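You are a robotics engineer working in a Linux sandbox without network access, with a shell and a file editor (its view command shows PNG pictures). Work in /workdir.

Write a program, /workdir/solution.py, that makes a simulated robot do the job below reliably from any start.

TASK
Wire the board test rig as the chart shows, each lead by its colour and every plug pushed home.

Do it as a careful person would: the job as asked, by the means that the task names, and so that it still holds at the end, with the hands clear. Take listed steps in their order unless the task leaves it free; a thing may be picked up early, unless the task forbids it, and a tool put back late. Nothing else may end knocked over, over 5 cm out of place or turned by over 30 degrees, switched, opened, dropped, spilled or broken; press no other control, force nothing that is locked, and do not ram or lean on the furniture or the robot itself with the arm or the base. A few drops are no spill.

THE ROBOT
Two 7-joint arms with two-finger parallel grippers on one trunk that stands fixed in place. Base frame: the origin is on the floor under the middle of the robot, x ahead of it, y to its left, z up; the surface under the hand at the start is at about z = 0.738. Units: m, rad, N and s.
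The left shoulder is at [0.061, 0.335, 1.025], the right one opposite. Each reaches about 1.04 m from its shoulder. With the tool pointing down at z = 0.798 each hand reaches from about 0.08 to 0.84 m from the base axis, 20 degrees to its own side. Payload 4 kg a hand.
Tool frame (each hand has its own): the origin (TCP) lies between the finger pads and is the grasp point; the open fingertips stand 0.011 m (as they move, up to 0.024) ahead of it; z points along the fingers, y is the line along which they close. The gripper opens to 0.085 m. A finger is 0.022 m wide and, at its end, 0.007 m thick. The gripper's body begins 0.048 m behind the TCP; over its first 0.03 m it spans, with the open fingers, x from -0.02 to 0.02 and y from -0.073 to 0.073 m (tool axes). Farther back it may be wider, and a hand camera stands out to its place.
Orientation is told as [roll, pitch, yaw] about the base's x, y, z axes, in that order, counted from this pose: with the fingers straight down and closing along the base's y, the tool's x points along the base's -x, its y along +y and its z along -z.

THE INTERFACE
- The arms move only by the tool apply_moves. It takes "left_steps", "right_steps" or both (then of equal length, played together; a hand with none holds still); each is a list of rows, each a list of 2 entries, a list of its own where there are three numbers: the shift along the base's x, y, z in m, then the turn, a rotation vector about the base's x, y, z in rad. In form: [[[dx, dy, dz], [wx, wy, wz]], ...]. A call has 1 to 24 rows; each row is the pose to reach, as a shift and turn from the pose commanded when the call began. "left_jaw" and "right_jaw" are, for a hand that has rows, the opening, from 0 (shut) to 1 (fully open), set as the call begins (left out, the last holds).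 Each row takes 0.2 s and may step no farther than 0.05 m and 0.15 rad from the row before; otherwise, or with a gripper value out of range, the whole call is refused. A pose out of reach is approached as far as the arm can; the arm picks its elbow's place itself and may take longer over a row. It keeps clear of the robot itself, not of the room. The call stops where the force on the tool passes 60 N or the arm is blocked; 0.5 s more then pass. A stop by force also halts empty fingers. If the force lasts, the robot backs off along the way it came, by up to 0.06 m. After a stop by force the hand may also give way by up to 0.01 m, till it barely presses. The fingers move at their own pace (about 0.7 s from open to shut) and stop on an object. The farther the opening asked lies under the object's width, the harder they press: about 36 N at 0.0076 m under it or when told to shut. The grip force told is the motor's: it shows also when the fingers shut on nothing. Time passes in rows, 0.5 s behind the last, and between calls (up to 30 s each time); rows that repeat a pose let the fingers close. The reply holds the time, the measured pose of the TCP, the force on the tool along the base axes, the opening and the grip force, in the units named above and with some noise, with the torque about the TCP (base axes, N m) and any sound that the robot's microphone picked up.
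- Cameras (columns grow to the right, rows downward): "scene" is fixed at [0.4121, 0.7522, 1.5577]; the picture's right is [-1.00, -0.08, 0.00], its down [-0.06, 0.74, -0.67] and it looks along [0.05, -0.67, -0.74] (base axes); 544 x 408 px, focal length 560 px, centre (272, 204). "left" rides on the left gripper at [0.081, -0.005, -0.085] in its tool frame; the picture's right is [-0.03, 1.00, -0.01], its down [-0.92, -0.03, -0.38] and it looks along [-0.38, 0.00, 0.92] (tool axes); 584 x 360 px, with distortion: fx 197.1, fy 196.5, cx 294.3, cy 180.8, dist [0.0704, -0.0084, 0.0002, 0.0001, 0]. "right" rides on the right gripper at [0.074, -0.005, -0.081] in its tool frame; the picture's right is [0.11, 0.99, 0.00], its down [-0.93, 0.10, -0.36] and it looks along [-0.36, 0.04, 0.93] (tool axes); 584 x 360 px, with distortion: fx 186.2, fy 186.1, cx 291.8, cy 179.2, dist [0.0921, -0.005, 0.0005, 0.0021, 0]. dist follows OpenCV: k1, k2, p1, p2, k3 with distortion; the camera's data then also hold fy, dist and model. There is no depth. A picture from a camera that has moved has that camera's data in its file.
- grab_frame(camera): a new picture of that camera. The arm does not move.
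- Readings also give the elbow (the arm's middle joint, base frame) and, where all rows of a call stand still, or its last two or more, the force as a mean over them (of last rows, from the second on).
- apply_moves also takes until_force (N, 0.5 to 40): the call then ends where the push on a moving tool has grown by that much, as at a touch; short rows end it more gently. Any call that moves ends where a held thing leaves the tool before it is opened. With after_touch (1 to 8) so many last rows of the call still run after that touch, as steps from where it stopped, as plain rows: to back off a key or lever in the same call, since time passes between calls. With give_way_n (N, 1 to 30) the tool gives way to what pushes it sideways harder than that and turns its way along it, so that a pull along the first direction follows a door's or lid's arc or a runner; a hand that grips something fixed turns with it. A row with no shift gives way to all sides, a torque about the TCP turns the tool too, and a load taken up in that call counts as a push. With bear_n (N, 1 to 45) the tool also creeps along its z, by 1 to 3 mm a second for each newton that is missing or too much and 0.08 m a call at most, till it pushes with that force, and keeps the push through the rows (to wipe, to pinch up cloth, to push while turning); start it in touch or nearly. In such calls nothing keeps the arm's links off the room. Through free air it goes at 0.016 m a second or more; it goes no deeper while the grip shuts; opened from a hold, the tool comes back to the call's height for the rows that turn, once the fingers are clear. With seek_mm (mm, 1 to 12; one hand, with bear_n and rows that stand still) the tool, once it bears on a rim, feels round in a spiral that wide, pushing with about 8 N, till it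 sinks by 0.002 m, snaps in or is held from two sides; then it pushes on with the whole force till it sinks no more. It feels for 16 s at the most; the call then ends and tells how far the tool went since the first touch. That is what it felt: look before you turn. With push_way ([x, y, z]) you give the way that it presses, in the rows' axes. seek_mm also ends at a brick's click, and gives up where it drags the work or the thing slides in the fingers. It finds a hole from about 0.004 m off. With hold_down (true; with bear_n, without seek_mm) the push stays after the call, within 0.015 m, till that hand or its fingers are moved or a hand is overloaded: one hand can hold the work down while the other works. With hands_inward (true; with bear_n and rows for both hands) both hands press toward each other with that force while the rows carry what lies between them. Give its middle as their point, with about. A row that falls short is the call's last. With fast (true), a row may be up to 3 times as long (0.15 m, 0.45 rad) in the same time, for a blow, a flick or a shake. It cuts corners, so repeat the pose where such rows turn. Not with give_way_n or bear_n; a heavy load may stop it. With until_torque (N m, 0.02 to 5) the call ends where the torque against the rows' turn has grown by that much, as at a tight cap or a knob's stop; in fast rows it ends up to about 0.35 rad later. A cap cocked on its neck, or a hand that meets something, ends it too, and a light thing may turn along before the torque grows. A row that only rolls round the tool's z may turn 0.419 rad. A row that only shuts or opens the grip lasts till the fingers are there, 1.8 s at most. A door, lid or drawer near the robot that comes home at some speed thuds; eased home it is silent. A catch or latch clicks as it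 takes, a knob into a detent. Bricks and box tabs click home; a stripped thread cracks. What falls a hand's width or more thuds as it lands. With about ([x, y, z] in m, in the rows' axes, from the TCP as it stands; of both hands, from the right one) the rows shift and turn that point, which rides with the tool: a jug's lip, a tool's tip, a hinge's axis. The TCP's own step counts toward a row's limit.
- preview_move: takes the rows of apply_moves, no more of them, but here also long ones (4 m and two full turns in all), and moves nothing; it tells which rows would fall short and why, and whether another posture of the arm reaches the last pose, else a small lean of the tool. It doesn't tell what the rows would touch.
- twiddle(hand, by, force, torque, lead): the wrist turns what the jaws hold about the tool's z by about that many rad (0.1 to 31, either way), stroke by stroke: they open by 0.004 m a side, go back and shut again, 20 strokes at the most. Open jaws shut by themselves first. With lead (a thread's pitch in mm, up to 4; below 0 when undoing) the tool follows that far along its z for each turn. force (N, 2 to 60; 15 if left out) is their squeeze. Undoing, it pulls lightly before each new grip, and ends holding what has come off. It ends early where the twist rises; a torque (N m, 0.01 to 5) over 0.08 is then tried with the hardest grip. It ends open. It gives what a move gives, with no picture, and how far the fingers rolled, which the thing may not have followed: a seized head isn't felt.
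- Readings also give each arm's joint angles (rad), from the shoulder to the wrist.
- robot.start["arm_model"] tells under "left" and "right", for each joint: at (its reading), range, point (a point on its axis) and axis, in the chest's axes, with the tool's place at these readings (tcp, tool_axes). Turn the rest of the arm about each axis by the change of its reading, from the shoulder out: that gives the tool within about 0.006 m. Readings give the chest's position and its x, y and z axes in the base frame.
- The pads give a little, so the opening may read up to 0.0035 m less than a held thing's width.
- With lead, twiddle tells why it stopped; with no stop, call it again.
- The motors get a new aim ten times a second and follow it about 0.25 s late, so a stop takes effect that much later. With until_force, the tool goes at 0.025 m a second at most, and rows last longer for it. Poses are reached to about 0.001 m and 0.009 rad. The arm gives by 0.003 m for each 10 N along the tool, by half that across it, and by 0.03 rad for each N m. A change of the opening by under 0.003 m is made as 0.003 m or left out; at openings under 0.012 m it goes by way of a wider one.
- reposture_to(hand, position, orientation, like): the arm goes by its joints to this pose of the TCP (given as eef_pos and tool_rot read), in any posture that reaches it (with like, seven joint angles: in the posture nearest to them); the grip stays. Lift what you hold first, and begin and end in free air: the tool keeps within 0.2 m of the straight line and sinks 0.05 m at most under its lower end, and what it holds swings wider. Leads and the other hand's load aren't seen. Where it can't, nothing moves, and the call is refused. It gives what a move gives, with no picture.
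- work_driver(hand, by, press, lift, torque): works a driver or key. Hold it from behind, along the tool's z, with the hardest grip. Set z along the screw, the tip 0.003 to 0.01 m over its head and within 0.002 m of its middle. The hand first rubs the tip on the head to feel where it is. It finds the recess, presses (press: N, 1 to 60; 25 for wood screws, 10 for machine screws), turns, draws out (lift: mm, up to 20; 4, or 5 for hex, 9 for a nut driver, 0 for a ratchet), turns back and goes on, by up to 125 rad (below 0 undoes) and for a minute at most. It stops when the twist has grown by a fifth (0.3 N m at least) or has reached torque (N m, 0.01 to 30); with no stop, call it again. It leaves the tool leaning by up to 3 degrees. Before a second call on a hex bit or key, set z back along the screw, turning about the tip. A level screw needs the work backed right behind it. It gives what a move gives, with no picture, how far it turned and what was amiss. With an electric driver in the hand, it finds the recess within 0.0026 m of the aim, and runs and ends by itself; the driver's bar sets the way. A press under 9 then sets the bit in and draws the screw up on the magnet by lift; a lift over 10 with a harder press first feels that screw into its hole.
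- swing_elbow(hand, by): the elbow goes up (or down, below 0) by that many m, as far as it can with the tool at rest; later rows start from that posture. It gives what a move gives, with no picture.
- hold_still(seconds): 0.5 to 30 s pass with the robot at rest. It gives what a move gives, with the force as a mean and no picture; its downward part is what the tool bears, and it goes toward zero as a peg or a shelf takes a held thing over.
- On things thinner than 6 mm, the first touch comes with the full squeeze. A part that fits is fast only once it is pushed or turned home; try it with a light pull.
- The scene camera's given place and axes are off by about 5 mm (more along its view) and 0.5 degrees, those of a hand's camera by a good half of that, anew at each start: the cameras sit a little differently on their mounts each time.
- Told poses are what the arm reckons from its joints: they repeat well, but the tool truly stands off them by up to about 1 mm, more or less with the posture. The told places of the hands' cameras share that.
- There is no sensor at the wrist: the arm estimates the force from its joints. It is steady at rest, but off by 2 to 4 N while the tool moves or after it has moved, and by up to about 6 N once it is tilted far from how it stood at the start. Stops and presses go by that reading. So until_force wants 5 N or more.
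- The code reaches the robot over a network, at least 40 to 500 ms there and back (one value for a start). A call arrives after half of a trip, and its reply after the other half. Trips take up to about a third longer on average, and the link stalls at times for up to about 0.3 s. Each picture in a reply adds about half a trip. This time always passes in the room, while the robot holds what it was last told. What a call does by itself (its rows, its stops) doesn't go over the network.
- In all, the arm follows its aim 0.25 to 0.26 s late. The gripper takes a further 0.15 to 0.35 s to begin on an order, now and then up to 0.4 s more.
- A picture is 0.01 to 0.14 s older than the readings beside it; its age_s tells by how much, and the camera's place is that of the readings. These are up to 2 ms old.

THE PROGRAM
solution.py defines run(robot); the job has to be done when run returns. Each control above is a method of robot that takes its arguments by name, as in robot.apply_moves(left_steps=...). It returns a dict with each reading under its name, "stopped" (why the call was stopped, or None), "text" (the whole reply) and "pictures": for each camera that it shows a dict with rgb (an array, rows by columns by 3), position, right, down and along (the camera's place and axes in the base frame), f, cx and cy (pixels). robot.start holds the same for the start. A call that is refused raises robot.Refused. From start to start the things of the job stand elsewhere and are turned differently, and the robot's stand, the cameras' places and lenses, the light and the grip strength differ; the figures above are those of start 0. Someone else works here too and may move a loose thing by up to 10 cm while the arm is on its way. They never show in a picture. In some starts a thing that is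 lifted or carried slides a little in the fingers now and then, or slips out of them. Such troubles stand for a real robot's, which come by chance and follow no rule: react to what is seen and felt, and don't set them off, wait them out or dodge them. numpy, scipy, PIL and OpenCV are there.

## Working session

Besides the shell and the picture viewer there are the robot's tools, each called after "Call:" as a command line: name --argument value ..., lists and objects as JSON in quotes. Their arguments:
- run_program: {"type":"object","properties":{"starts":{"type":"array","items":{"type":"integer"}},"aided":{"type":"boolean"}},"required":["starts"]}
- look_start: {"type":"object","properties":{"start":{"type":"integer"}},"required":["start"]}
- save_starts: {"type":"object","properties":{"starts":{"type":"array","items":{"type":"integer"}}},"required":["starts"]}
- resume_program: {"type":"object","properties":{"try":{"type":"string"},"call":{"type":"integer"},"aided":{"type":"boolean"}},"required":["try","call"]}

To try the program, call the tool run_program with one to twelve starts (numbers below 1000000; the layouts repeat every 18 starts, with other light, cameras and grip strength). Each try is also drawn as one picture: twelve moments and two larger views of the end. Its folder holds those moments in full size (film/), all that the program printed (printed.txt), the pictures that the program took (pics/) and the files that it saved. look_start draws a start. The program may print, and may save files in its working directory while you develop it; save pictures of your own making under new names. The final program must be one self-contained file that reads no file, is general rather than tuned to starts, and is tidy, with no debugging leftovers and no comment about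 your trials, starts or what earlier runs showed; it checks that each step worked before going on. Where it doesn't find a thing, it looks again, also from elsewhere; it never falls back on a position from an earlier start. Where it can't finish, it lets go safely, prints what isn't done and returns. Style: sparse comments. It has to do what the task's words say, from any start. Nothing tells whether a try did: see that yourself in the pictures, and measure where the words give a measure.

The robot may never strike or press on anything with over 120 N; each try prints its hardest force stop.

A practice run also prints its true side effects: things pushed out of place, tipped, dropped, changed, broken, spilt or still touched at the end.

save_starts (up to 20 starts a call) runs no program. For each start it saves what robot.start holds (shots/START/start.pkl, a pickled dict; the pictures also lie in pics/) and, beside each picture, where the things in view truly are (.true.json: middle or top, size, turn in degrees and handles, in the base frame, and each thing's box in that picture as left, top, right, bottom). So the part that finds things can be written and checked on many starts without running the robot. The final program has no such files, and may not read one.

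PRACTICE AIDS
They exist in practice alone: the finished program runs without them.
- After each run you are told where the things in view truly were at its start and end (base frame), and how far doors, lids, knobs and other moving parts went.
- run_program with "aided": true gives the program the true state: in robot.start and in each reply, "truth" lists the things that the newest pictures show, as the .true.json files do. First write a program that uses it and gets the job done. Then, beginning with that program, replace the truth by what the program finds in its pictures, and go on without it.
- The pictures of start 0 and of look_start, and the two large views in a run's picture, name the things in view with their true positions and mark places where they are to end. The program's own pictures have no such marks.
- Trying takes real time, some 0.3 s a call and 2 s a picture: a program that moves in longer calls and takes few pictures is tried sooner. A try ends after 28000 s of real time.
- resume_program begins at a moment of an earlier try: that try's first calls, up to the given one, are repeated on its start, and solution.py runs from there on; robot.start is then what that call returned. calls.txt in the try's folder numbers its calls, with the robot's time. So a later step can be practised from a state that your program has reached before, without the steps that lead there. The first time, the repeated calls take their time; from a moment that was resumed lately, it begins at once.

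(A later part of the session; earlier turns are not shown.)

```bash
cd /workdir && cat src/g_hands.py
```

```text
from f_survey import *

HANG = 0.37  # from a held plug down to the tip of the lead's loose end
PINCH = 0.0085  # how much of a plug's body the picking hand holds
SNAG = 7  # the pull (N) that tells that a lead is caught
DRAW = 0.7  # the slope at which a cord is drawn from under the board

# A plug in a hand: the front of its body in the tool's axes, and the tool's pitch at which its pin points down.
Hold = namedtuple("Hold", "hand kind nose lean")


def pinched(hand, kind):
    """Held from above by the front of its body, the pin on the camera's side."""
    clearance = -0.0004 if kind is CORD else 0.0007
    return Hold(hand, kind, np.array([PINCH - FINGER_HALF, 0, FINGER_END - kind.height / 2 + clearance]), -np.pi / 2)


def held_lengthwise(hand, kind, lean):
    """Held from behind by the rest of its body."""
    out = PINCH + 0.002 + FINGER_HALF * np.sin(lean)
    return Hold(hand, kind, np.array([-out * np.sin(lean), 0, FINGER_END + out * np.cos(lean)]), lean)


def nose_of(plug):
    return plug.centre + plug.axis * plug.kind.body / 2


def at_height(point, z):
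    return np.array([point[0], point[1], z])


def both_ways(yaw, goal):
    turn = wrap(goal - yaw)
    return yaw + turn, yaw + turn - np.copysign(2 * np.pi, turn)


def withdrawn(aim):
    return shifted(aim, aim_axes(aim) @ [0.01, 0, -0.1])


def offering(hold, point, yaw):
    """The aim that holds a plug out from the side, its rear tipped toward the robot so that the cord droops that way."""
    return aim_at(point, hold.nose, yaw, -1.4, 0.6 * SIDES[hold.hand])


def taking(hold, point, offer):
    """The way in to a plug that is held out; closing across the other hand's grip sets the plug straight."""
    ahead, over, _ = aim_axes(offer).T
    over = over * np.sign(over[2])
    yaw, pitch, roll = angles_of(np.column_stack([over, np.cross(ahead, over), ahead]), np.pi)
    at = aim_at(point, hold.nose, yaw, pitch + hold.lean, roll)
    return shifted(at, 0.06 * over - 0.04 * ahead), shifted(at, -0.012 * ahead), at


class Hands:
    """Picks plugs off the bench, passes them from hand to hand and pushes them home."""

    def __init__(self, body):
        self.body, self.room, self.hold, self.seated = body, body.room, None, {}

    def check_hold(self, hold):
        """A flat plug that lay askew may be held across its corners."""
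        width, kind = self.body.width(hold.hand), hold.kind
        if not kind.width - (0.0028 if kind is CORD else 0.0013) < width < kind.width + (0.0026 if kind.width > kind.height else 0.0013):
            raise Trouble("the %s hand doesn't hold it as it should" % hold.hand)

    def holding(self):
        return self.hold is not None and self.body.width(self.hold.hand) > 0.0005

    def follow(self, paths, costs):
        best = self.body.choose(self.hold.hand, paths, np.array(costs))
        self.body.travel(self.hold.hand, *paths[best])
        return best

    def draws(self, hold, plug, grip, anchor):
        """(cost, aims) that draw the cord out along the plug, if it may run under the rig's board."""
        rig, line = self.room.rig, nose_of(plug) - np.outer(np.linspace(0, 0.2, 21), plug.axis)
        near = line[self.room.from_board(line) < np.linspace(0.015, 0.05, 21)]
        if anchor is not None or not len(near):
            return []
        outward, found = rig.axes[:, 1] * np.sign(rig.local(plug.centre)[1]), []
        for cost, way in ((0, plug.axis + outward), (0.2, outward), (0.4, plug.axis)):
            yaw, slope = both_ways(grip[3], heading(way) + np.pi)[0], unit(way) * np.cos(DRAW) + UP * np.sin(DRAW)
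            found.append((cost, [aim_at(near[0] + length * slope, hold.nose, yaw, DRAW)
                                 for length in (max(np.linalg.norm(line[0] - near[0]), 0.08), 0.36)]))
        return found

    def meets(self, giver, anchor):
        """(cost, place) for passing a plug on, best first: so high that its lead hangs free, or near the lead's other end."""
        rig, found = self.room.rig, []
        handy = np.array([self.body.arms[giver].shoulder[0] + 0.47, rig.centre[1], 0])
        for ahead, aside in product((0, -0.08, 0.08), (0, -0.05, 0.05, -0.1, 0.1, 0.15)):
            by = np.array([ahead, SIDES[giver] * aside, 0])
            place = rig.centre + by + (HANG + 0.03) * UP if anchor is None else anchor + by + [0.05, -0.05 * SIDES[giver], 0.19]
            found.append((2 * np.linalg.norm((place - handy)[:2]) + 40 * (anchor is not None) * by @ by, place))
        return sorted(found, key=lambda meet: meet[0])

    def lifts(self, hold, start, anchor=None, draws=()):
        """Costs and paths up, till the lead hangs free or toward its other end's socket, and on to the other hand."""
        rig, up, found = self.room.rig, raised(start, 0.06), []
        if anchor is None:
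            aside = np.copysign(0.29, rig.local(start[:3])[1])
            tops = [rig.centre + self.room.bench.axes @ [x, aside, HANG] for x in (0.02, -0.06, -0.13)]
        else:
            tops = [at_height(anchor + share * (start[:3] - anchor), rig.top + 0.16) for share in (0.6, 0.3)]
        meet = self.meets(hold.hand, anchor)[0][1]
        meets = list(product((meet, meet - [0, 0.05 * SIDES[hold.hand], 0]), (0, -0.5, 0.5)))
        for (i, top), yaw, pitch in product(enumerate(tops), both_ways(start[3], GIVING_YAW[hold.hand]), (0, -0.4, -0.8)):
            high, offers = aim_at(top, hold.nose, yaw, pitch), [offering(hold, place, yaw + turn) for place, turn in meets]
            for (cost, aims), offer in product([*draws, (2 * bool(draws), [up, (2 * up + high) / 3])], offers):
                found.append((cost + 0.05 * i, [raised(start, 0.03), *aims, high, offer, withdrawn(offer)]))
        return zip(*found)

    def pick_plans(self, hand, plug, anchor):
        """Plans that begin with the camera straight over the plug's nose."""
        body, hold = self.body, pinched(hand, plug.kind)
        grip = aim_at(nose_of(plug), hold.nose, heading(plug.axis) + np.pi)
        view = aim_at(nose_of(plug) + 0.14 * UP, body.eyes[hand], grip[3])
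        if self.room.from_board(view[:3]) < 0.06:
            view[2] = self.room.rig.top + 0.07
        costs, lifts = self.lifts(hold, grip, anchor, self.draws(hold, plug, grip, anchor))
        return body.plan(hand, [[view, raised(grip, view[2] - grip[2]), grip, *lift] for lift in lifts], costs)

    def pick(self, hand, plug, opening, anchor):
        body, hold = self.body, pinched(hand, plug.kind)
        now = body.aims[hand]
        grip = aim_at(nose_of(plug), hold.nose, both_ways(now[3], heading(plug.axis) + np.pi)[0])
        above = raised(grip, now[2] - grip[2])
        costs, lifts = self.lifts(hold, grip, anchor, self.draws(hold, plug, grip, anchor))
        lift = lifts[body.choose(hand, [[above, grip, *lift] for lift in lifts], np.array(costs))]
        body.travel(hand, above, raised(grip, 0.022), jaw=opening, step=0.03)
        body.travel(hand, grip, step=0.005)
        if body.force(hand)[2] > 16:
            raise Trouble("a finger came down on something")
        body.grip(hand, 0)
        kind = min([CORD] if plug.kind is CORD else kinds_of(plug.colour), key=lambda kind: abs(kind.width - body.width(hand)))
        pos, axes = body.pose(hand)
        nose = (at_height(nose_of(plug), self.room.rig.table + kind.height / 2) - pos) @ axes
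        hold = hold._replace(kind=kind, nose=nose * [1, 0, 1])
        self.check_hold(hold)
        self.hold = hold
        if anchor is not None:
            body.travel(hand, *lift[:4], step=0.03)
        elif not self.pull(*lift[:4]):
            self.free_lead(grip)

    def pull(self, *aims):
        """Lifts a lead on with care; tells whether it came along."""
        came = self.body.move(self.hold.hand, *aims, step=0.045, until_force=SNAG)
        self.check_hold(self.hold)
        return came

    def free_lead(self, grip):
        """Gets out a lead that is caught under the board, or else lays its plug back."""
        body, hold, rig, back = self.body, self.hold, self.room.rig, (raised(grip, 0.04), raised(grip, 0.001))
        local = rig.local(grip[:3])
        edge, outward = rig.world(np.clip(local, *BOARD_BOX)), rig.axes[:, 1] * np.sign(local[1])
        outs = [aim_at(edge + 0.35 * (np.cos(slope) * rot_z(turn) @ outward + np.sin(slope) * UP), hold.nose, grip[3], pitch)
                for slope, turn, pitch in product((0.6, 0.9), (0, -0.5, 0.5, -1, 1), (0.4, 0))]
        try:
            body.travel(hold.hand, *back, step=0.015)
            with self.rig_tipped(other(hold.hand)):
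                out = outs[body.choose(hold.hand, [[back[0], out] for out in outs], 0.02 * np.arange(len(outs)))]
                came = self.pull(back[0], out)
            costs, lifts = self.lifts(hold, out)
            if not (came and self.pull(*lifts[body.choose(hold.hand, lifts, np.array(costs))][:4])):
                raise Trouble("the lead is caught")
        except Trouble:
            if self.holding():
                body.move(hold.hand, *back, step=0.015)
            self.let_go(hold.hand)
            raise

    @contextmanager
    def rig_tipped(self, hand):
        """Holds the rig's far end from this hand up by a finger's width, by the module there that the fingers can span."""
        body, rig, side = self.body, self.room.rig, -SIDES[hand]
        x0, x1 = np.divide(MODULES["adapter" if side > 0 else "ammeter"][0][:2], 1000)
        options = [(np.array([(x0 + x1) / 2, side * y, -0.018]), rig.yaw + np.pi + sign * side * np.pi / 2, sign * pitch)
                   for y, pitch in ((0.157, 0.3), (0.157, 0.45), (0.14, 0.45), (0.14, 0.6), (0.125, 0.65)) for sign in (-1, 1)]
        grips = [aim_at(rig.world(place), OPEN_TIPS, yaw, pitch) for place, yaw, pitch in options]
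        plans = body.plan(hand, [[raised(grip, 0.07), raised(grip, 0.025)] for grip in grips], 0.1 * np.arange(len(grips)))
        place, yaw, pitch = options[body.start_best(plans, jaw=FULL_OPENING).index]
        seen = self.room.follow_rig(body.look(hand)) or rig
        try:
            for play in (0, 0.0015, -0.0015, 0.003, -0.003):
                aim = aim_at(seen.world(place + [play, 0, 0]), OPEN_TIPS, yaw + seen.yaw - rig.yaw, pitch)
                body.travel(hand, raised(aim, 0.03), step=0.02)
                if body.move(hand, aim, until_force=12) or body.aims[hand][2] < aim[2] + 0.007:
                    body.grip(hand, 0)
                    break
            if not x1 - x0 - 0.005 < body.width(hand) < FULL_OPENING - 0.0003:
                raise Trouble("the rig can't be gripped")
            try:
                body.shift(hand, 0.022 * UP, step=0.003)
                yield
            finally:
                body.shift(hand, -0.02 * UP, step=0.003)
        finally:
            body.grip(hand, FULL_OPENING)
            body.shift(hand, 0.05 * UP, step=0.015)
            self.rise(hand)
            park(body, hand, body.aims[other(hand)][:3])

    def layings(self, hold, yaw, socket, place, poses):
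        """Paths that set a lead's hanging end down, for (turn from the arm's line, pitch) poses of the hand."""
        inward, paths = unit(at_height(self.room.rig.socket(socket) - place, 0)), []
        yaw = both_ways(yaw, heading(self.body.arms[hold.hand].shoulder - place))[0]
        for turn, pitch in poses:
            top = (place - (0.04 + 0.03 * pitch) * rot_z(yaw + turn)[:, 0]
                   + (0.24 + 0.045 * pitch + hold.kind.body + hold.kind.pin) * UP)
            points = [top + 0.02 * inward + 0.12 * UP, top + 0.02 * (UP - inward), top + 0.08 * inward - 0.06 * UP]
            paths.append([aim_at(point, hold.nose, yaw + turn, pitch + hold.lean) for point in points])
        return paths

    def lay_out(self, spots):
        """Sets the lead's hanging end down at one of the (cost, socket, place) spots; tells the place."""
        yaw, poses = self.body.aims[self.hold.hand][3], list(product((0, -0.6, 0.6, -1.3, 1.3), (0, 0.45, 0.85, 1.2)))
        paths = [path for _, socket, place in spots for path in self.layings(self.hold, yaw, socket, place, poses)]
        return spots[self.follow(paths, np.repeat([spot[0] for spot in spots], len(poses))) // len(poses)][2]

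    def socket_yaws(self, kind, yaw):
        """The yaws round the given one at which a hand can seat this kind of plug."""
        if kind not in USB_KINDS:
            return yaw + np.radians(np.arange(-120, 121, 30))
        slot = self.room.rig.yaw + np.pi / 2 * (kind.width < kind.height)
        return [turn for flip in (0, np.pi) for turn in both_ways(yaw, slot + flip) if abs(turn - yaw) < 4]

    def deliveries(self, hold, yaw, socket, slack):
        """(cost, path) to the socket, such that the cord's slack comes down to one side of it."""
        goal = self.room.rig.socket(socket)
        tip, aside, low = goal + hold.kind.pin * UP, at_height(slack, 0), min(slack[2], 0.05)
        return [(0.6 * (1 - share) - 0.4 * unit(aside) @ rot_z(turn)[:, 0],
                 [aim_at(tip + share * aside + slack[2] * UP, hold.nose, turn, hold.lean + 0.25)]
                 + [aim_at(point, hold.nose, turn, hold.lean) for point in (tip + share * aside + low * UP, tip + low * UP, goal)])
                for turn in self.socket_yaws(hold.kind, yaw) for share in (1, 0.5, 0)]

    def hold_out(self, socket, slack, spot, anchor):
        """Holds the plug out where the other hand can take it and deliver it; gives that hand's plans and holds."""
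        body, giving = self.body, self.hold
        taker, now = other(giving.hand), body.aims[giving.hand]
        holds = [held_lengthwise(taker, crosswise(giving.kind), lean) for lean in (0, 0.22, 0.44)]
        facing = both_ways(now[3], GIVING_YAW[giving.hand])[0]
        meets = list(product(self.meets(giving.hand, anchor), (0, -0.5, 0.5)))
        aims = [offering(giving, place, facing + turn) for (_, place), turn in meets]
        costs = np.array([cost + 0.2 * abs(turn) + body.ease(taker, taking(holds[0], place, aim)[0])
                          for ((cost, place), turn), aim in zip(meets, aims)])
        for limit in (3, 3.5, 4, 5, np.inf, np.inf):
            best = body.choose(giving.hand, [[aim, withdrawn(aim)] for aim in aims], costs)
            body.travel(giving.hand, aims[best])
            (pos, axes), options = body.pose(giving.hand), []
            for hold in holds:
                way = taking(hold, pos + axes @ giving.nose, aims[best])
                yaw = way[0][3]
                detours = [[]] if spot is None else self.layings(hold, yaw, socket, spot, [(-0.6, 0.45), (0.6, 0.45), (0, 1.2)])
                options += [(hold, cost + 2 * hold.lean, [*way, *detour, *path])
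                            for detour in detours for cost, path in self.deliveries(hold, yaw, socket, slack)]
            plans = body.plan(taker, [option[2] for option in options], [option[1] for option in options], rival=False)
            if any(plan.cost < limit for plan in plans):
                return plans, [option[0] for option in options]
            costs += np.exp(-np.linalg.norm((aims - aims[best]) / [0.1, 0.1, 0.1, 1, 1, 1], axis=1))
        raise Trouble("the hands find no place to pass the plug")

    def hand_over(self, socket, slack, spot=None, anchor=None):
        """The other hand takes the plug from behind, so that it can push along it."""
        body, giver, taker = self.body, self.hold.hand, other(self.hold.hand)
        plans, holds = self.hold_out(socket, slack, spot, anchor)
        plan = body.start_best(plans, jaw=0.044)
        self.check_hold(self.hold)
        aside, behind, at = plan.path[:3]
        body.travel(taker, (aside + 3 * behind) / 4, behind, (behind + at) / 2, at, step=0.02)
        body.grip(taker, 0)
        try:
            self.check_hold(holds[plan.index])
        except Trouble:
            body.grip(taker, 0.044)
            body.travel(taker, behind, aside, step=0.02)
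            raise
        body.grip(giver, 0.03)
        self.hold = holds[plan.index]
        body.move(giver, withdrawn(body.aims[giver]), step=0.025)
        self.check_hold(self.hold)
        park(body, giver, max(plan.path, key=lambda aim: SIDES[giver] * aim[1])[:3])

    def insert(self, socket, slack):
        body, hold, rig = self.body, self.hold, None
        hand = hold.hand
        for _ in range(3):
            if rig is not self.room.rig:
                rig = self.room.rig
                costs, paths = zip(*self.deliveries(hold, body.aims[hand][3], socket, slack))
                *path, home = paths[body.choose(hand, paths, np.array(costs))]
                body.travel(hand, *path, raised(home, hold.kind.pin + 0.03))
                view = body.look(hand)
                ring, score = find_ring(view, self.room.follow_rig(view) or rig, socket, 0.006)
        if score > 0.6:
            home = shifted(home, ring - rig.socket(socket))
        self.seated[socket], mouth = (hold, home[3]), raised(home, hold.kind.pin + 0.0005)
        for stir, seek, force in ((0, 4, 28), (0.016, 6, 34), (0.02, 7, 45)):
            body.travel(hand, raised(mouth, 0.005), step=0.01)
            if stir:  # the pin pushes aside any cord that lies in the way
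                spiral = [shifted(mouth, min(turn / 6, 1) * stir * rot_z(turn)[:, 0]) for turn in np.linspace(0, 12.5, 20)]
                body.travel(hand, *spiral, raised(mouth, 0.002))
            if self.push_home(home, 0.003 if stir else 0.0013, seek, force):
                return
            body.move(hand, raised(body.aims[hand], mouth[2] + 0.008 - body.aims[hand][2]), step=0.004)
            body.resync(hand)
        raise Trouble("the plug didn't go into " + socket)

    def push_home(self, home, entered, seek, force):
        """Feels for the socket unless the pin has entered that far, and pushes; tells whether the plug snapped in."""
        body, hand, snaps = self.body, self.hold.hand, self.body.heard.count("snap")

        def bear(**options):
            body.move(hand, *[body.aims[hand]] * 4, push_way=[0, 0, -1], **options)
            depth = home[2] + self.hold.kind.pin - body.pose(hand)[0][2]
            body.unload(hand)
            return depth

        if bear(bear_n=8) < entered and bear(bear_n=10, seek_mm=seek) > 0.0013:
            # With its pin in the socket, a plug that has turned in the fingers is set upright again.
            across = rot_z(home[3])[:, 0]
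            body.shift(hand, across * (across @ (home - body.aims[hand])[:3]), step=0.002)
        bear(bear_n=force, give_way_n=3)
        return body.heard.count("snap") > snaps

    def unplug(self, socket):
        """Pulls a plug out again and lifts its lead clear."""
        body, (hold, yaw), goal = self.body, self.seated[socket], self.room.rig.socket(socket)
        hand, yaws = hold.hand, self.socket_yaws(hold.kind, yaw)
        paths = [[aim_at(goal + height * UP, hold.nose, turn, hold.lean + tilt)
                  for height, tilt in ((0.1, 0), (0, 0), (0.035, 0), (HANG - 0.05, 0.5))] for turn in yaws]
        park(body, other(hand), goal)
        _, home, out, high = body.start_best(body.plan(hand, paths, np.abs(yaws - yaw)), jaw=hold.kind.width + 0.012).path
        body.travel(hand, home, until_force=15)
        body.grip(hand, 0)
        self.check_hold(hold)
        self.hold = hold
        body.travel(hand, out, step=0.003)
        self.check_hold(hold)
        del self.room.filled[socket]
        body.heard = ""
        if not self.pull(high):
            raise Trouble("the lead is caught")

    def rise(self, hand):
        """Goes up, and back where the arm would be too short."""
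        body, arm = self.body, self.body.arms[hand]
        aim = raised(body.aims[hand], max(self.room.rig.top + 0.15 - body.aims[hand][2], 0))
        span = aim[:3] - arm.hand * aim_axes(aim)[:, 2] - arm.shoulder
        excess = max(np.linalg.norm(span) + 0.025 - arm.upper - arm.fore, 0)
        body.move(hand, shifted(aim, -1.2 * excess * unit(at_height(span, 0))), step=0.025)
        body.resync(hand)

    def let_go(self, hand):
        self.hold = None
        self.body.grip(hand, self.body.width(hand) + 0.012)
        self.rise(hand)

    def leave_plug(self):
        """Draws the fingers off a seated plug, away from its cord, or another way where they catch."""
        body, hand, self.hold = self.body, self.hold.hand, None
        start, opening = body.aims[hand], body.width(hand) + 0.014
        body.grip(hand, opening)
        for way in ([-0.02, 0, 0], [0.015, 0, 0], [-0.01, 0.012, 0], [-0.01, -0.012, 0]):
            clear = shifted(start, rot_z(start[3]) @ way + 0.025 * UP)
            if body.move(hand, (clear + 3 * raised(start, 0.012)) / 4, clear, raised(clear, 0.045), until_force=6) or not body.state["stopped"]:
                break
            body.move(hand, raised(start, 0.012), step=0.01)
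        self.rise(hand)

    def put_down(self, lines, height):
        """Comes down from this height along one of the (cost, first place, last place) lines and lets go."""
        hold, rig = self.hold, self.room.rig
        now, paths, costs = self.body.aims[hold.hand], [], []
        pitches = (0, -0.3) if hold.lean < 0 else (1.0, 0.7)
        for (cost, first, last), turn, pitch in product(lines, (0, -0.7, 0.7, -1.5, 1.5, -2.3, 2.3), pitches):
            low = 0.009 + hold.kind.pin * np.cos(pitch - hold.lean)
            points = [at_height(first, rig.table + height), at_height(last, rig.table + low + 0.03), at_height(last, rig.table + low)]
            paths.append([raised(now, max(rig.top + 0.15 - now[2], 0))] + [aim_at(point, hold.nose, now[3] + turn, pitch) for point in points])
            costs.append(cost)
        self.follow(paths, costs)
        self.let_go(hold.hand)
```

```bash
cd /workdir && cat src/h_job.py src/f_survey.py
```

```text
from g_hands import *

# Leads whose loops can hang off the rig's edges come first.
ORDER = ["grey", "white", "green", "blue", "black", "red", "yellow"]
MOST_SETBACKS = 8


class Job:
    def __init__(self, body, wiring):
        self.body, self.room, self.hands, self.wiring = body, body.room, Hands(body), wiring
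        self.grounds, self.loose_ends, self.tried, self.bad_spots = [], {}, defaultdict(list), defaultdict(list)
        self.colour, self.setbacks = None, dict.fromkeys(wiring, 0)

    def free_sockets(self, colour):
        return [name for name in self.wiring[colour] if name not in self.room.filled]

    def anchor(self, colour):
        """The socket that already holds one end of this lead, if any."""
        return next((name for name in self.wiring[colour] if name in self.room.filled), None)

    def open_leads(self):
        return [colour for colour in ORDER if self.free_sockets(colour) and self.setbacks[colour] < MOST_SETBACKS]

    def side_of(self, point):
        return "left" if self.room.rig.local(point)[1] > 0 else "right"

    def look_down(self, point, distance):
        hand = self.side_of(point)
        park(self.body, other(hand), point)
        yaws = np.degrees(GIVING_YAW[hand] + self.room.bench.yaw) + np.array([0, 30, -30, 90, -90, 180])
        return Ground(self.body.look_at(hand, at_height(point, self.room.rig.table), distance, yaws, [5, -10], 0.12), self.room)

    def look_around(self):
        """Looks at the bench on both sides of the rig, from elsewhere after each setback."""
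        x, y = [(0.03, 0.33), (0.13, 0.28), (-0.05, 0.28), (0.05, 0.4)][sum(self.setbacks.values()) % 4]
        self.grounds = [self.look_down(self.room.rig.centre + self.room.bench.axes @ [x, SIDES[side] * y, 0], 0.32)
                        for side in sorted(HANDS, key=lambda hand: self.body.aims[hand][2])]

    def places(self, colour):
        """Places on the bench where this lead's plugs can be picked up again, and what speaks against each."""
        room = self.room
        grid = plane_grid(at_height(room.rig.centre, room.rig.table), 0.3, 0.55, 0.002, room.bench.yaw)
        taken, hidden = zip(*[clutter(ground, grid, set(ORDER) - {colour}) for ground in self.grounds])
        crowding = cv2.blur(25.0 * np.any(taken, 0) + 4 * np.all(hidden, 0), (41, 41))[::10, ::10].ravel()
        places = grid[::10, ::10].reshape(-1, 3)
        reach = np.min([np.linalg.norm((places - arm.shoulder)[:, :2], axis=1) for arm in self.body.arms.values()], 0)
        margin = np.minimum.reduce([room.on_bench(places), room.from_board(places) - 0.03,
                                    room.distance(places + 0.15 * UP) - 0.04, 0.75 - reach])
        costs = crowding + 20 * np.maximum(0.11 - margin, 0) + 10 * np.maximum(0.26 - room.bench.local(places)[:, 1], 0)
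        return places[margin > 0.06], costs[margin > 0.06]

    def spots(self, colour, sockets, hand=None):
        """The best places for the loose end of a lead that a hand takes to one of these sockets, as (cost, socket, place)."""
        room, (places, costs), found = self.room, self.places(colour), []
        for place in self.bad_spots[colour]:
            costs += np.exp(-np.linalg.norm((places - place)[:, :2], axis=1) ** 2 / 0.04 ** 2)
        if hand:
            own, others = [np.linalg.norm((places - self.body.arms[arm].shoulder)[:, :2], axis=1) for arm in (hand, other(hand))]
            costs += 80 * np.maximum(own - 0.78, 0) ** 2 + 15 * np.maximum(0.42 - others, 0)
        for socket in sockets:
            foot = at_height(room.rig.socket(socket), room.rig.table)
            length = np.linalg.norm(places - foot, axis=1)
            totals = costs + 6 * length * np.mean(room.from_board(np.linspace(foot, places, 20)) < 0, 0) + 5 * (0.27 - length)
            found += [(totals[i], socket, places[i]) for i in np.flatnonzero((0.17 < length) & (length < 0.27))]
        if not found:
            raise Trouble("there is no room for the lead's loose end")
        found.sort(key=lambda spot: spot[0])
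        best = found[:1]
        for spot in found:
            if (spot[1] == best[0][1] and self.side_of(spot[2]) == self.side_of(best[0][2])
                    and all(np.linalg.norm(spot[2] - kept[2]) > 0.035 for kept in best)):
                best.append(spot)
        return best[:15]

    def lines(self):
        """The best stretches of bench for a whole lead, as (cost, first place, last place)."""
        (places, costs), found = self.places(self.colour), []
        for place, cost in zip(places[::2], costs[::2]):
            totals = costs + 30 * np.abs(np.linalg.norm(places - place, axis=1) - 0.16)
            away = np.linalg.norm((place - self.loose_ends[self.colour])[:2])
            found.append((cost + totals.min() + 3 * away, places[totals.argmin()], place))
        return sorted(found, key=lambda line: line[0])[:60]

    def take(self, options):
        """Picks up the most promising of the (promise, plug) options that a hand can get at; tells whether there was one."""
        def tries(plug):
            return sum(np.linalg.norm(plug.centre - place) < 0.008 for place in self.tried[plug.colour])

        options = sorted(options, key=lambda option: 0.2 * tries(option[1]) - option[0])
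        for plug in [plug for _, plug in options if tries(plug) <= self.setbacks[plug.colour] // 3][:6]:
            hand, socket = self.side_of(plug.centre), self.anchor(plug.colour)
            anchor = socket and self.room.rig.socket(socket)
            plans = self.hands.pick_plans(hand, plug, anchor)
            if plans:
                self.colour, self.loose_ends[plug.colour] = plug.colour, plug.centre
                self.tried[plug.colour].append(plug.centre)
                self.body.start_best(plans, jaw=0.025)
                self.hands.pick(hand, *self.inspect(hand, plug), anchor)
                return True
        return False

    def inspect(self, hand, plug):
        """A plug or a piece of cord as it shows from close by, and the opening for it."""
        ground = Ground(self.body.look(hand), self.room)
        if plug.kind is CORD:
            for cord in sorted(find_cords(ground, plug.colour), key=lambda cord: np.linalg.norm(cord.centre - plug.centre)):
                if np.linalg.norm(cord.centre - plug.centre) < 0.03:
                    return cord._replace(axis=cord.axis * np.sign(cord.axis @ plug.axis)), 0.014
        else:
            close = refit(ground, plug, 0.008, [plug.colour])
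            if close.score > 0.6:
                return close, finger_room(ground, close)[1]
        raise Trouble("it isn't where it seemed to be")

    def take_plug(self, grounds, costs):
        """Takes a plug that lies free, of one of the colours that costs are given for."""
        options = []
        for ground in grounds:
            for plug in find_plugs(ground, list(costs)):
                crowding = finger_room(ground, plug)[0]
                if plug.score > 0.65 and crowding < 0.1:
                    options.append((plug.score - 2 * crowding + 0.05 * (plug.kind.name == "wide") - costs[plug.colour], plug))
        return self.take(options)

    def take_cord(self, colours):
        """Takes a lead by its cord, if possible a little behind a plug."""
        options, plugs = [], [plug for ground in self.grounds for plug in find_plugs(ground, colours)]
        for ground, colour in product(self.grounds, colours):
            for cord in find_cords(ground, colour):
                way = min((plug.centre - cord.centre for plug in plugs if plug.colour == colour),
                          key=np.linalg.norm, default=0.15 * unit(cord.centre - self.room.rig.centre))
                cord = cord._replace(axis=cord.axis * np.copysign(1, cord.axis @ way))
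                options.append((cord.score - 4 * abs(np.linalg.norm(way) - 0.06), cord))
        return self.take(options)

    def plug_in(self, socket, slack):
        self.hands.insert(socket, slack)
        self.room.filled[socket] = self.colour
        self.hands.leave_plug()
        if "pop" in self.body.heard:
            raise Trouble("a plug was heard coming out")

    def toward(self, socket, place):
        return 0.04 * unit(at_height(place - self.room.rig.socket(socket), 0)) + 0.035 * UP

    def seat_first(self, spots):
        socket = spots[0][1]
        self.loose_ends[self.colour] = place = self.hands.lay_out(spots)
        self.plug_in(socket, self.toward(socket, place))

    def begin_lead(self):
        self.look_around()
        costs = {colour: 0.15 * self.spots(colour, self.wiring[colour])[0][0] + 0.03 * ORDER.index(colour) + 0.05 * self.setbacks[colour]
                 for colour in self.open_leads()}
        if not self.take_plug(self.grounds, costs):
            self.take_cord(self.open_leads())
            raise Trouble("no plug lies free")
        sockets, hold = self.wiring[self.colour], self.hands.hold
        spots = self.spots(self.colour, {"wide": sockets[:1], "slim": sockets[1:]}.get(hold.kind.name, sockets), other(hold.hand))
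        _, socket, place = spots[0]
        self.hands.hand_over(socket, self.toward(socket, place), spot=place)
        self.seat_first(spots)

    def slack_side(self, first, second):
        """The side of the line between two sockets where a loop of cord covers the fewest empty ones."""
        rig = self.room.rig
        side, middle = unit(np.cross(UP, rig.socket(second) - rig.socket(first))), (rig.socket(first) + rig.socket(second)) / 2
        empty = np.array([rig.socket(name) for name in SOCKETS if name not in self.room.filled]) - middle
        return min((side, -side), key=lambda way: np.exp(-np.linalg.norm(empty - 0.07 * way, axis=1) ** 2 / 0.08 ** 2).sum())

    def finish_lead(self):
        colour, place = self.colour, self.loose_ends[self.colour]
        anchor, (socket,) = self.anchor(colour), self.free_sockets(colour)
        if not self.take_plug([self.look_down(place, 0.22)], {colour: 0}):
            self.look_around()
            if not self.take_plug(self.grounds, {colour: 0}):
                self.bad_spots[colour].append(place)
                self.hands.unplug(anchor)
                self.seat_first(self.spots(colour, [anchor], self.hands.hold.hand))
                raise Trouble("its second plug had to be laid out anew")
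        slack = 0.08 * self.slack_side(anchor, socket) + 0.11 * UP
        self.hands.hand_over(socket, slack, anchor=self.room.rig.socket(anchor))
        self.plug_in(socket, slack)

    def lay_aside(self):
        """Lays the lead that is in hand where it can be taken up afresh."""
        hand, anchor = self.hands.hold.hand, self.anchor(self.colour)
        park(self.body, other(hand), self.loose_ends[self.colour])
        if anchor:
            self.hands.put_down([(cost, place, place) for cost, _, place in self.spots(self.colour, [anchor], hand)], 0.17)
        else:
            self.hands.put_down(self.lines(), HANG + 0.03)
        self.loose_ends[self.colour] = self.body.aims[hand][:3]

    def clear_hands(self):
        for hand in HANDS:
            self.hands.let_go(hand)
        for hand in HANDS:
            park(self.body, hand, self.room.rig.centre)

    def check_rig(self):
        """Sees whether the rig has been moved, and which plug is out if one was heard coming out."""
        body, room = self.body, self.room
        hand = min(HANDS, key=lambda hand: np.linalg.norm(body.arms[hand].shoulder - room.rig.centre))
        park(body, other(hand), room.rig.centre)
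        yaws = np.degrees(room.rig.yaw) + np.array([180, 160, 200])
        view = body.look_at(hand, room.rig.world([-0.03, 0, 0]), 0.28, yaws, [25, 40], 0.05)
        rig = room.follow_rig(view) or room.rig
        bareness = {name: room.rig_top.bareness(view, rig, name) for name in room.filled}
        for name in sorted(bareness, key=bareness.get, reverse=True)[:body.heard.count("pop")]:
            del room.filled[name]
        body.heard = ""

    def attempt(self, step):
        try:
            step()
        except Trouble as trouble:
            print("Setback with the %s lead: %s." % (self.colour, trouble))
            return False
        return True

    def work(self):
        while self.open_leads():
            self.colour = max(self.open_leads(), key=lambda colour: self.anchor(colour) is not None)
            if not self.attempt(self.finish_lead if self.anchor(self.colour) else self.begin_lead):
                self.setbacks[self.colour] += 1
                if self.hands.holding():
                    self.attempt(self.lay_aside)
                self.attempt(self.clear_hands)
                self.attempt(self.check_rig)
            elif not self.open_leads():
                self.attempt(self.check_rig)
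        self.attempt(self.clear_hands)


def run(robot):
    body = Body(robot, robot.start)
    wiring = survey(body)
    if wiring is None:
        print("Not done: no lead is wired, as the rig and its chart couldn't be made out.")
        return
    job = Job(body, wiring)
    job.work()
    for colour in wiring:
        if job.free_sockets(colour):
            print("Not done: the %s lead isn't in %s." % (colour, " and ".join(job.free_sockets(colour))))
from e_plugs import *

CAMERAS = ("scene", *HANDS)
SIDES = {"left": 1, "right": -1}
GIVING_YAW = {"left": 1.5 * np.pi, "right": 0.5 * np.pi}


def park(body, hand, busy):
    """Takes an arm up and away from where the other one is going to reach."""
    now, height = body.aims[hand], body.room.rig.top + 0.22
    lane = np.linspace(body.arms[other(hand)].shoulder[:2], busy[:2], 12)

    def crowding(postures):
        centres = spheres(*body.arms[hand].forward(np.array(postures))[::2])
        gaps = np.linalg.norm(centres[..., None, :2] - lane, axis=-1).min(-1) - ARM_RADII
        return 12 * np.maximum(0.31 - gaps[:, :16].min(1), 0) + 30 * np.maximum(0.19 - gaps.min(1), 0)

    if crowding([body.joints(hand)])[0] > 0.25 or now[2] < height - 0.08:
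        places = [now[:2]] + [[x, SIDES[hand] * y] for x in (0.2, 0.28, 0.38, 0.5, 0.62) for y in (0.24, 0.32, 0.4, 0.48, 0.56)]
        aims = np.array([[[*place, height, yaw, 0, 0]] for place in places for yaw in (now[3], GIVING_YAW[hand])])
        plans = body.plan(hand, aims, np.zeros(len(aims)))
        extras = crowding([plan.posture for plan in plans]) if plans else []
        body.start_best([plan._replace(cost=plan.cost + extra) for plan, extra in zip(plans, extras)])


def settle_rig(rig, views):
    """The rig's pose and the cameras' mounts from the rings in (hand, view) pairs, and the views that show them."""
    guesses = [rig] + [guess for score, guess in (spot_rig(view) for _, view in views[2::3]) if score > 0.6]
    rig = max(guesses, key=lambda guess: sum(len(find_rings(view, guess, 0.016)) for _, view in views[1::2]))
    mounts = {hand: np.zeros(6) for hand in HANDS}
    for reach in (0.016, 0.004):
        shots = [(hand, view, find_rings(corrected(view, mounts[hand]), rig, reach)) for hand, view in views]
        shots = [shot for shot in shots if len(shot[2]) >= 4]
        if any(sum(shot[0] == hand for shot in shots) < 2 for hand in HANDS):
            raise Trouble("the rig's sockets don't show")
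        rig, mounts, _ = adjust(rig, shots)
    return rig, mounts, [corrected(view, mounts[hand]) for hand, view, _ in shots]


def sight_rig(body):
    """The rig's rough pose; the hands go up and apart if they hide it."""
    for x, y, z in ((0.4, 0.25, 1.1), (0.3, 0.2, 1.12), (0.5, 0.3, 1.14), (0.5, 0.2, 1.1)):
        score, rig = max((spot_rig(body.look(camera)) for camera in CAMERAS), key=lambda found: found[0])
        if score > 0.7:
            return rig
        for hand in sorted(HANDS, key=lambda hand: SIDES[hand] * body.aims[hand][1]):
            body.travel(hand, [x, SIDES[hand] * y, z, body.aims[hand][3], 0, 0])
    raise Trouble("the rig isn't in sight")


def measure_room(body, rig):
    """Measures rig and bench, and calibrates the hands' cameras on the rig."""
    body.mounts = {hand: np.zeros(6) for hand in HANDS}
    wall = min(-0.48, body.state["right_elbow"][1] - 0.12, body.aims["right"][1] - 0.13)
    room = body.room = Room(rig, Frame(0, wall, rig.table, 0), Frame(*rig.centre[:2] + [0.13, 0], rig.table, 0))
    views, around = [], [body.look(camera) for camera in CAMERAS]
    for hand in sorted(HANDS, key=lambda hand: abs(body.aims[hand][1] - rig.centre[1])):
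        park(body, other(hand), rig.centre)
        around.append(body.look(other(hand)))
        for distance, yaws, pitches in ((0.25, [0, 20, 40], [-25, -10]), (0.22, [85, 60, 110], [15, 0, -15]),
                                        (0.2, [175, 150, 200], [25, 35]), (0.32, [175, 150, 200], [35, 45])):
            try:
                views.append((hand, body.look_at(hand, rig.centre, distance, yaws, pitches)))
            except Trouble as trouble:
                print("Skipping a view of the rig: %s." % trouble)
    room.rig, body.mounts, clear = settle_rig(rig, views)
    room.pale, room.rig_top = pale_tint(clear, room.rig), RigTop(clear, room.rig)
    room.bench = find_bench(around + [view for _, view in views[3::4]], room.rig)


def consult_chart(body):
    room, views = body.room, []
    hand = min(HANDS, key=lambda hand: abs(body.aims[hand][1] - room.rig.centre[1]))
    for offset, distance in (((0.15, -0.05, -0.03), 0.27), ((0.18, -0.08, 0.03), 0.3), ((0.1, 0, -0.03), 0.3),
                             ((0.2, 0.02, 0.06), 0.3), ((0.08, -0.12, -0.03), 0.25)):
        views.append(body.look_at(hand, room.rig.centre + room.bench.axes @ offset, distance, [180, 160, 200], [60, 50]))
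        chart = find_chart(views, room.rig, room.bench)
        wiring = read_chart(views, chart)
        if wiring:
            room.chart = chart
            return wiring
    raise Trouble("the chart can't be read")


def survey(body):
    """Gets to know the room; tells the two sockets of each lead."""
    for _ in range(3):
        try:
            measure_room(body, sight_rig(body))
            return consult_chart(body)
        except Trouble as trouble:
            print("Looking again, as %s." % trouble)
    return None
```

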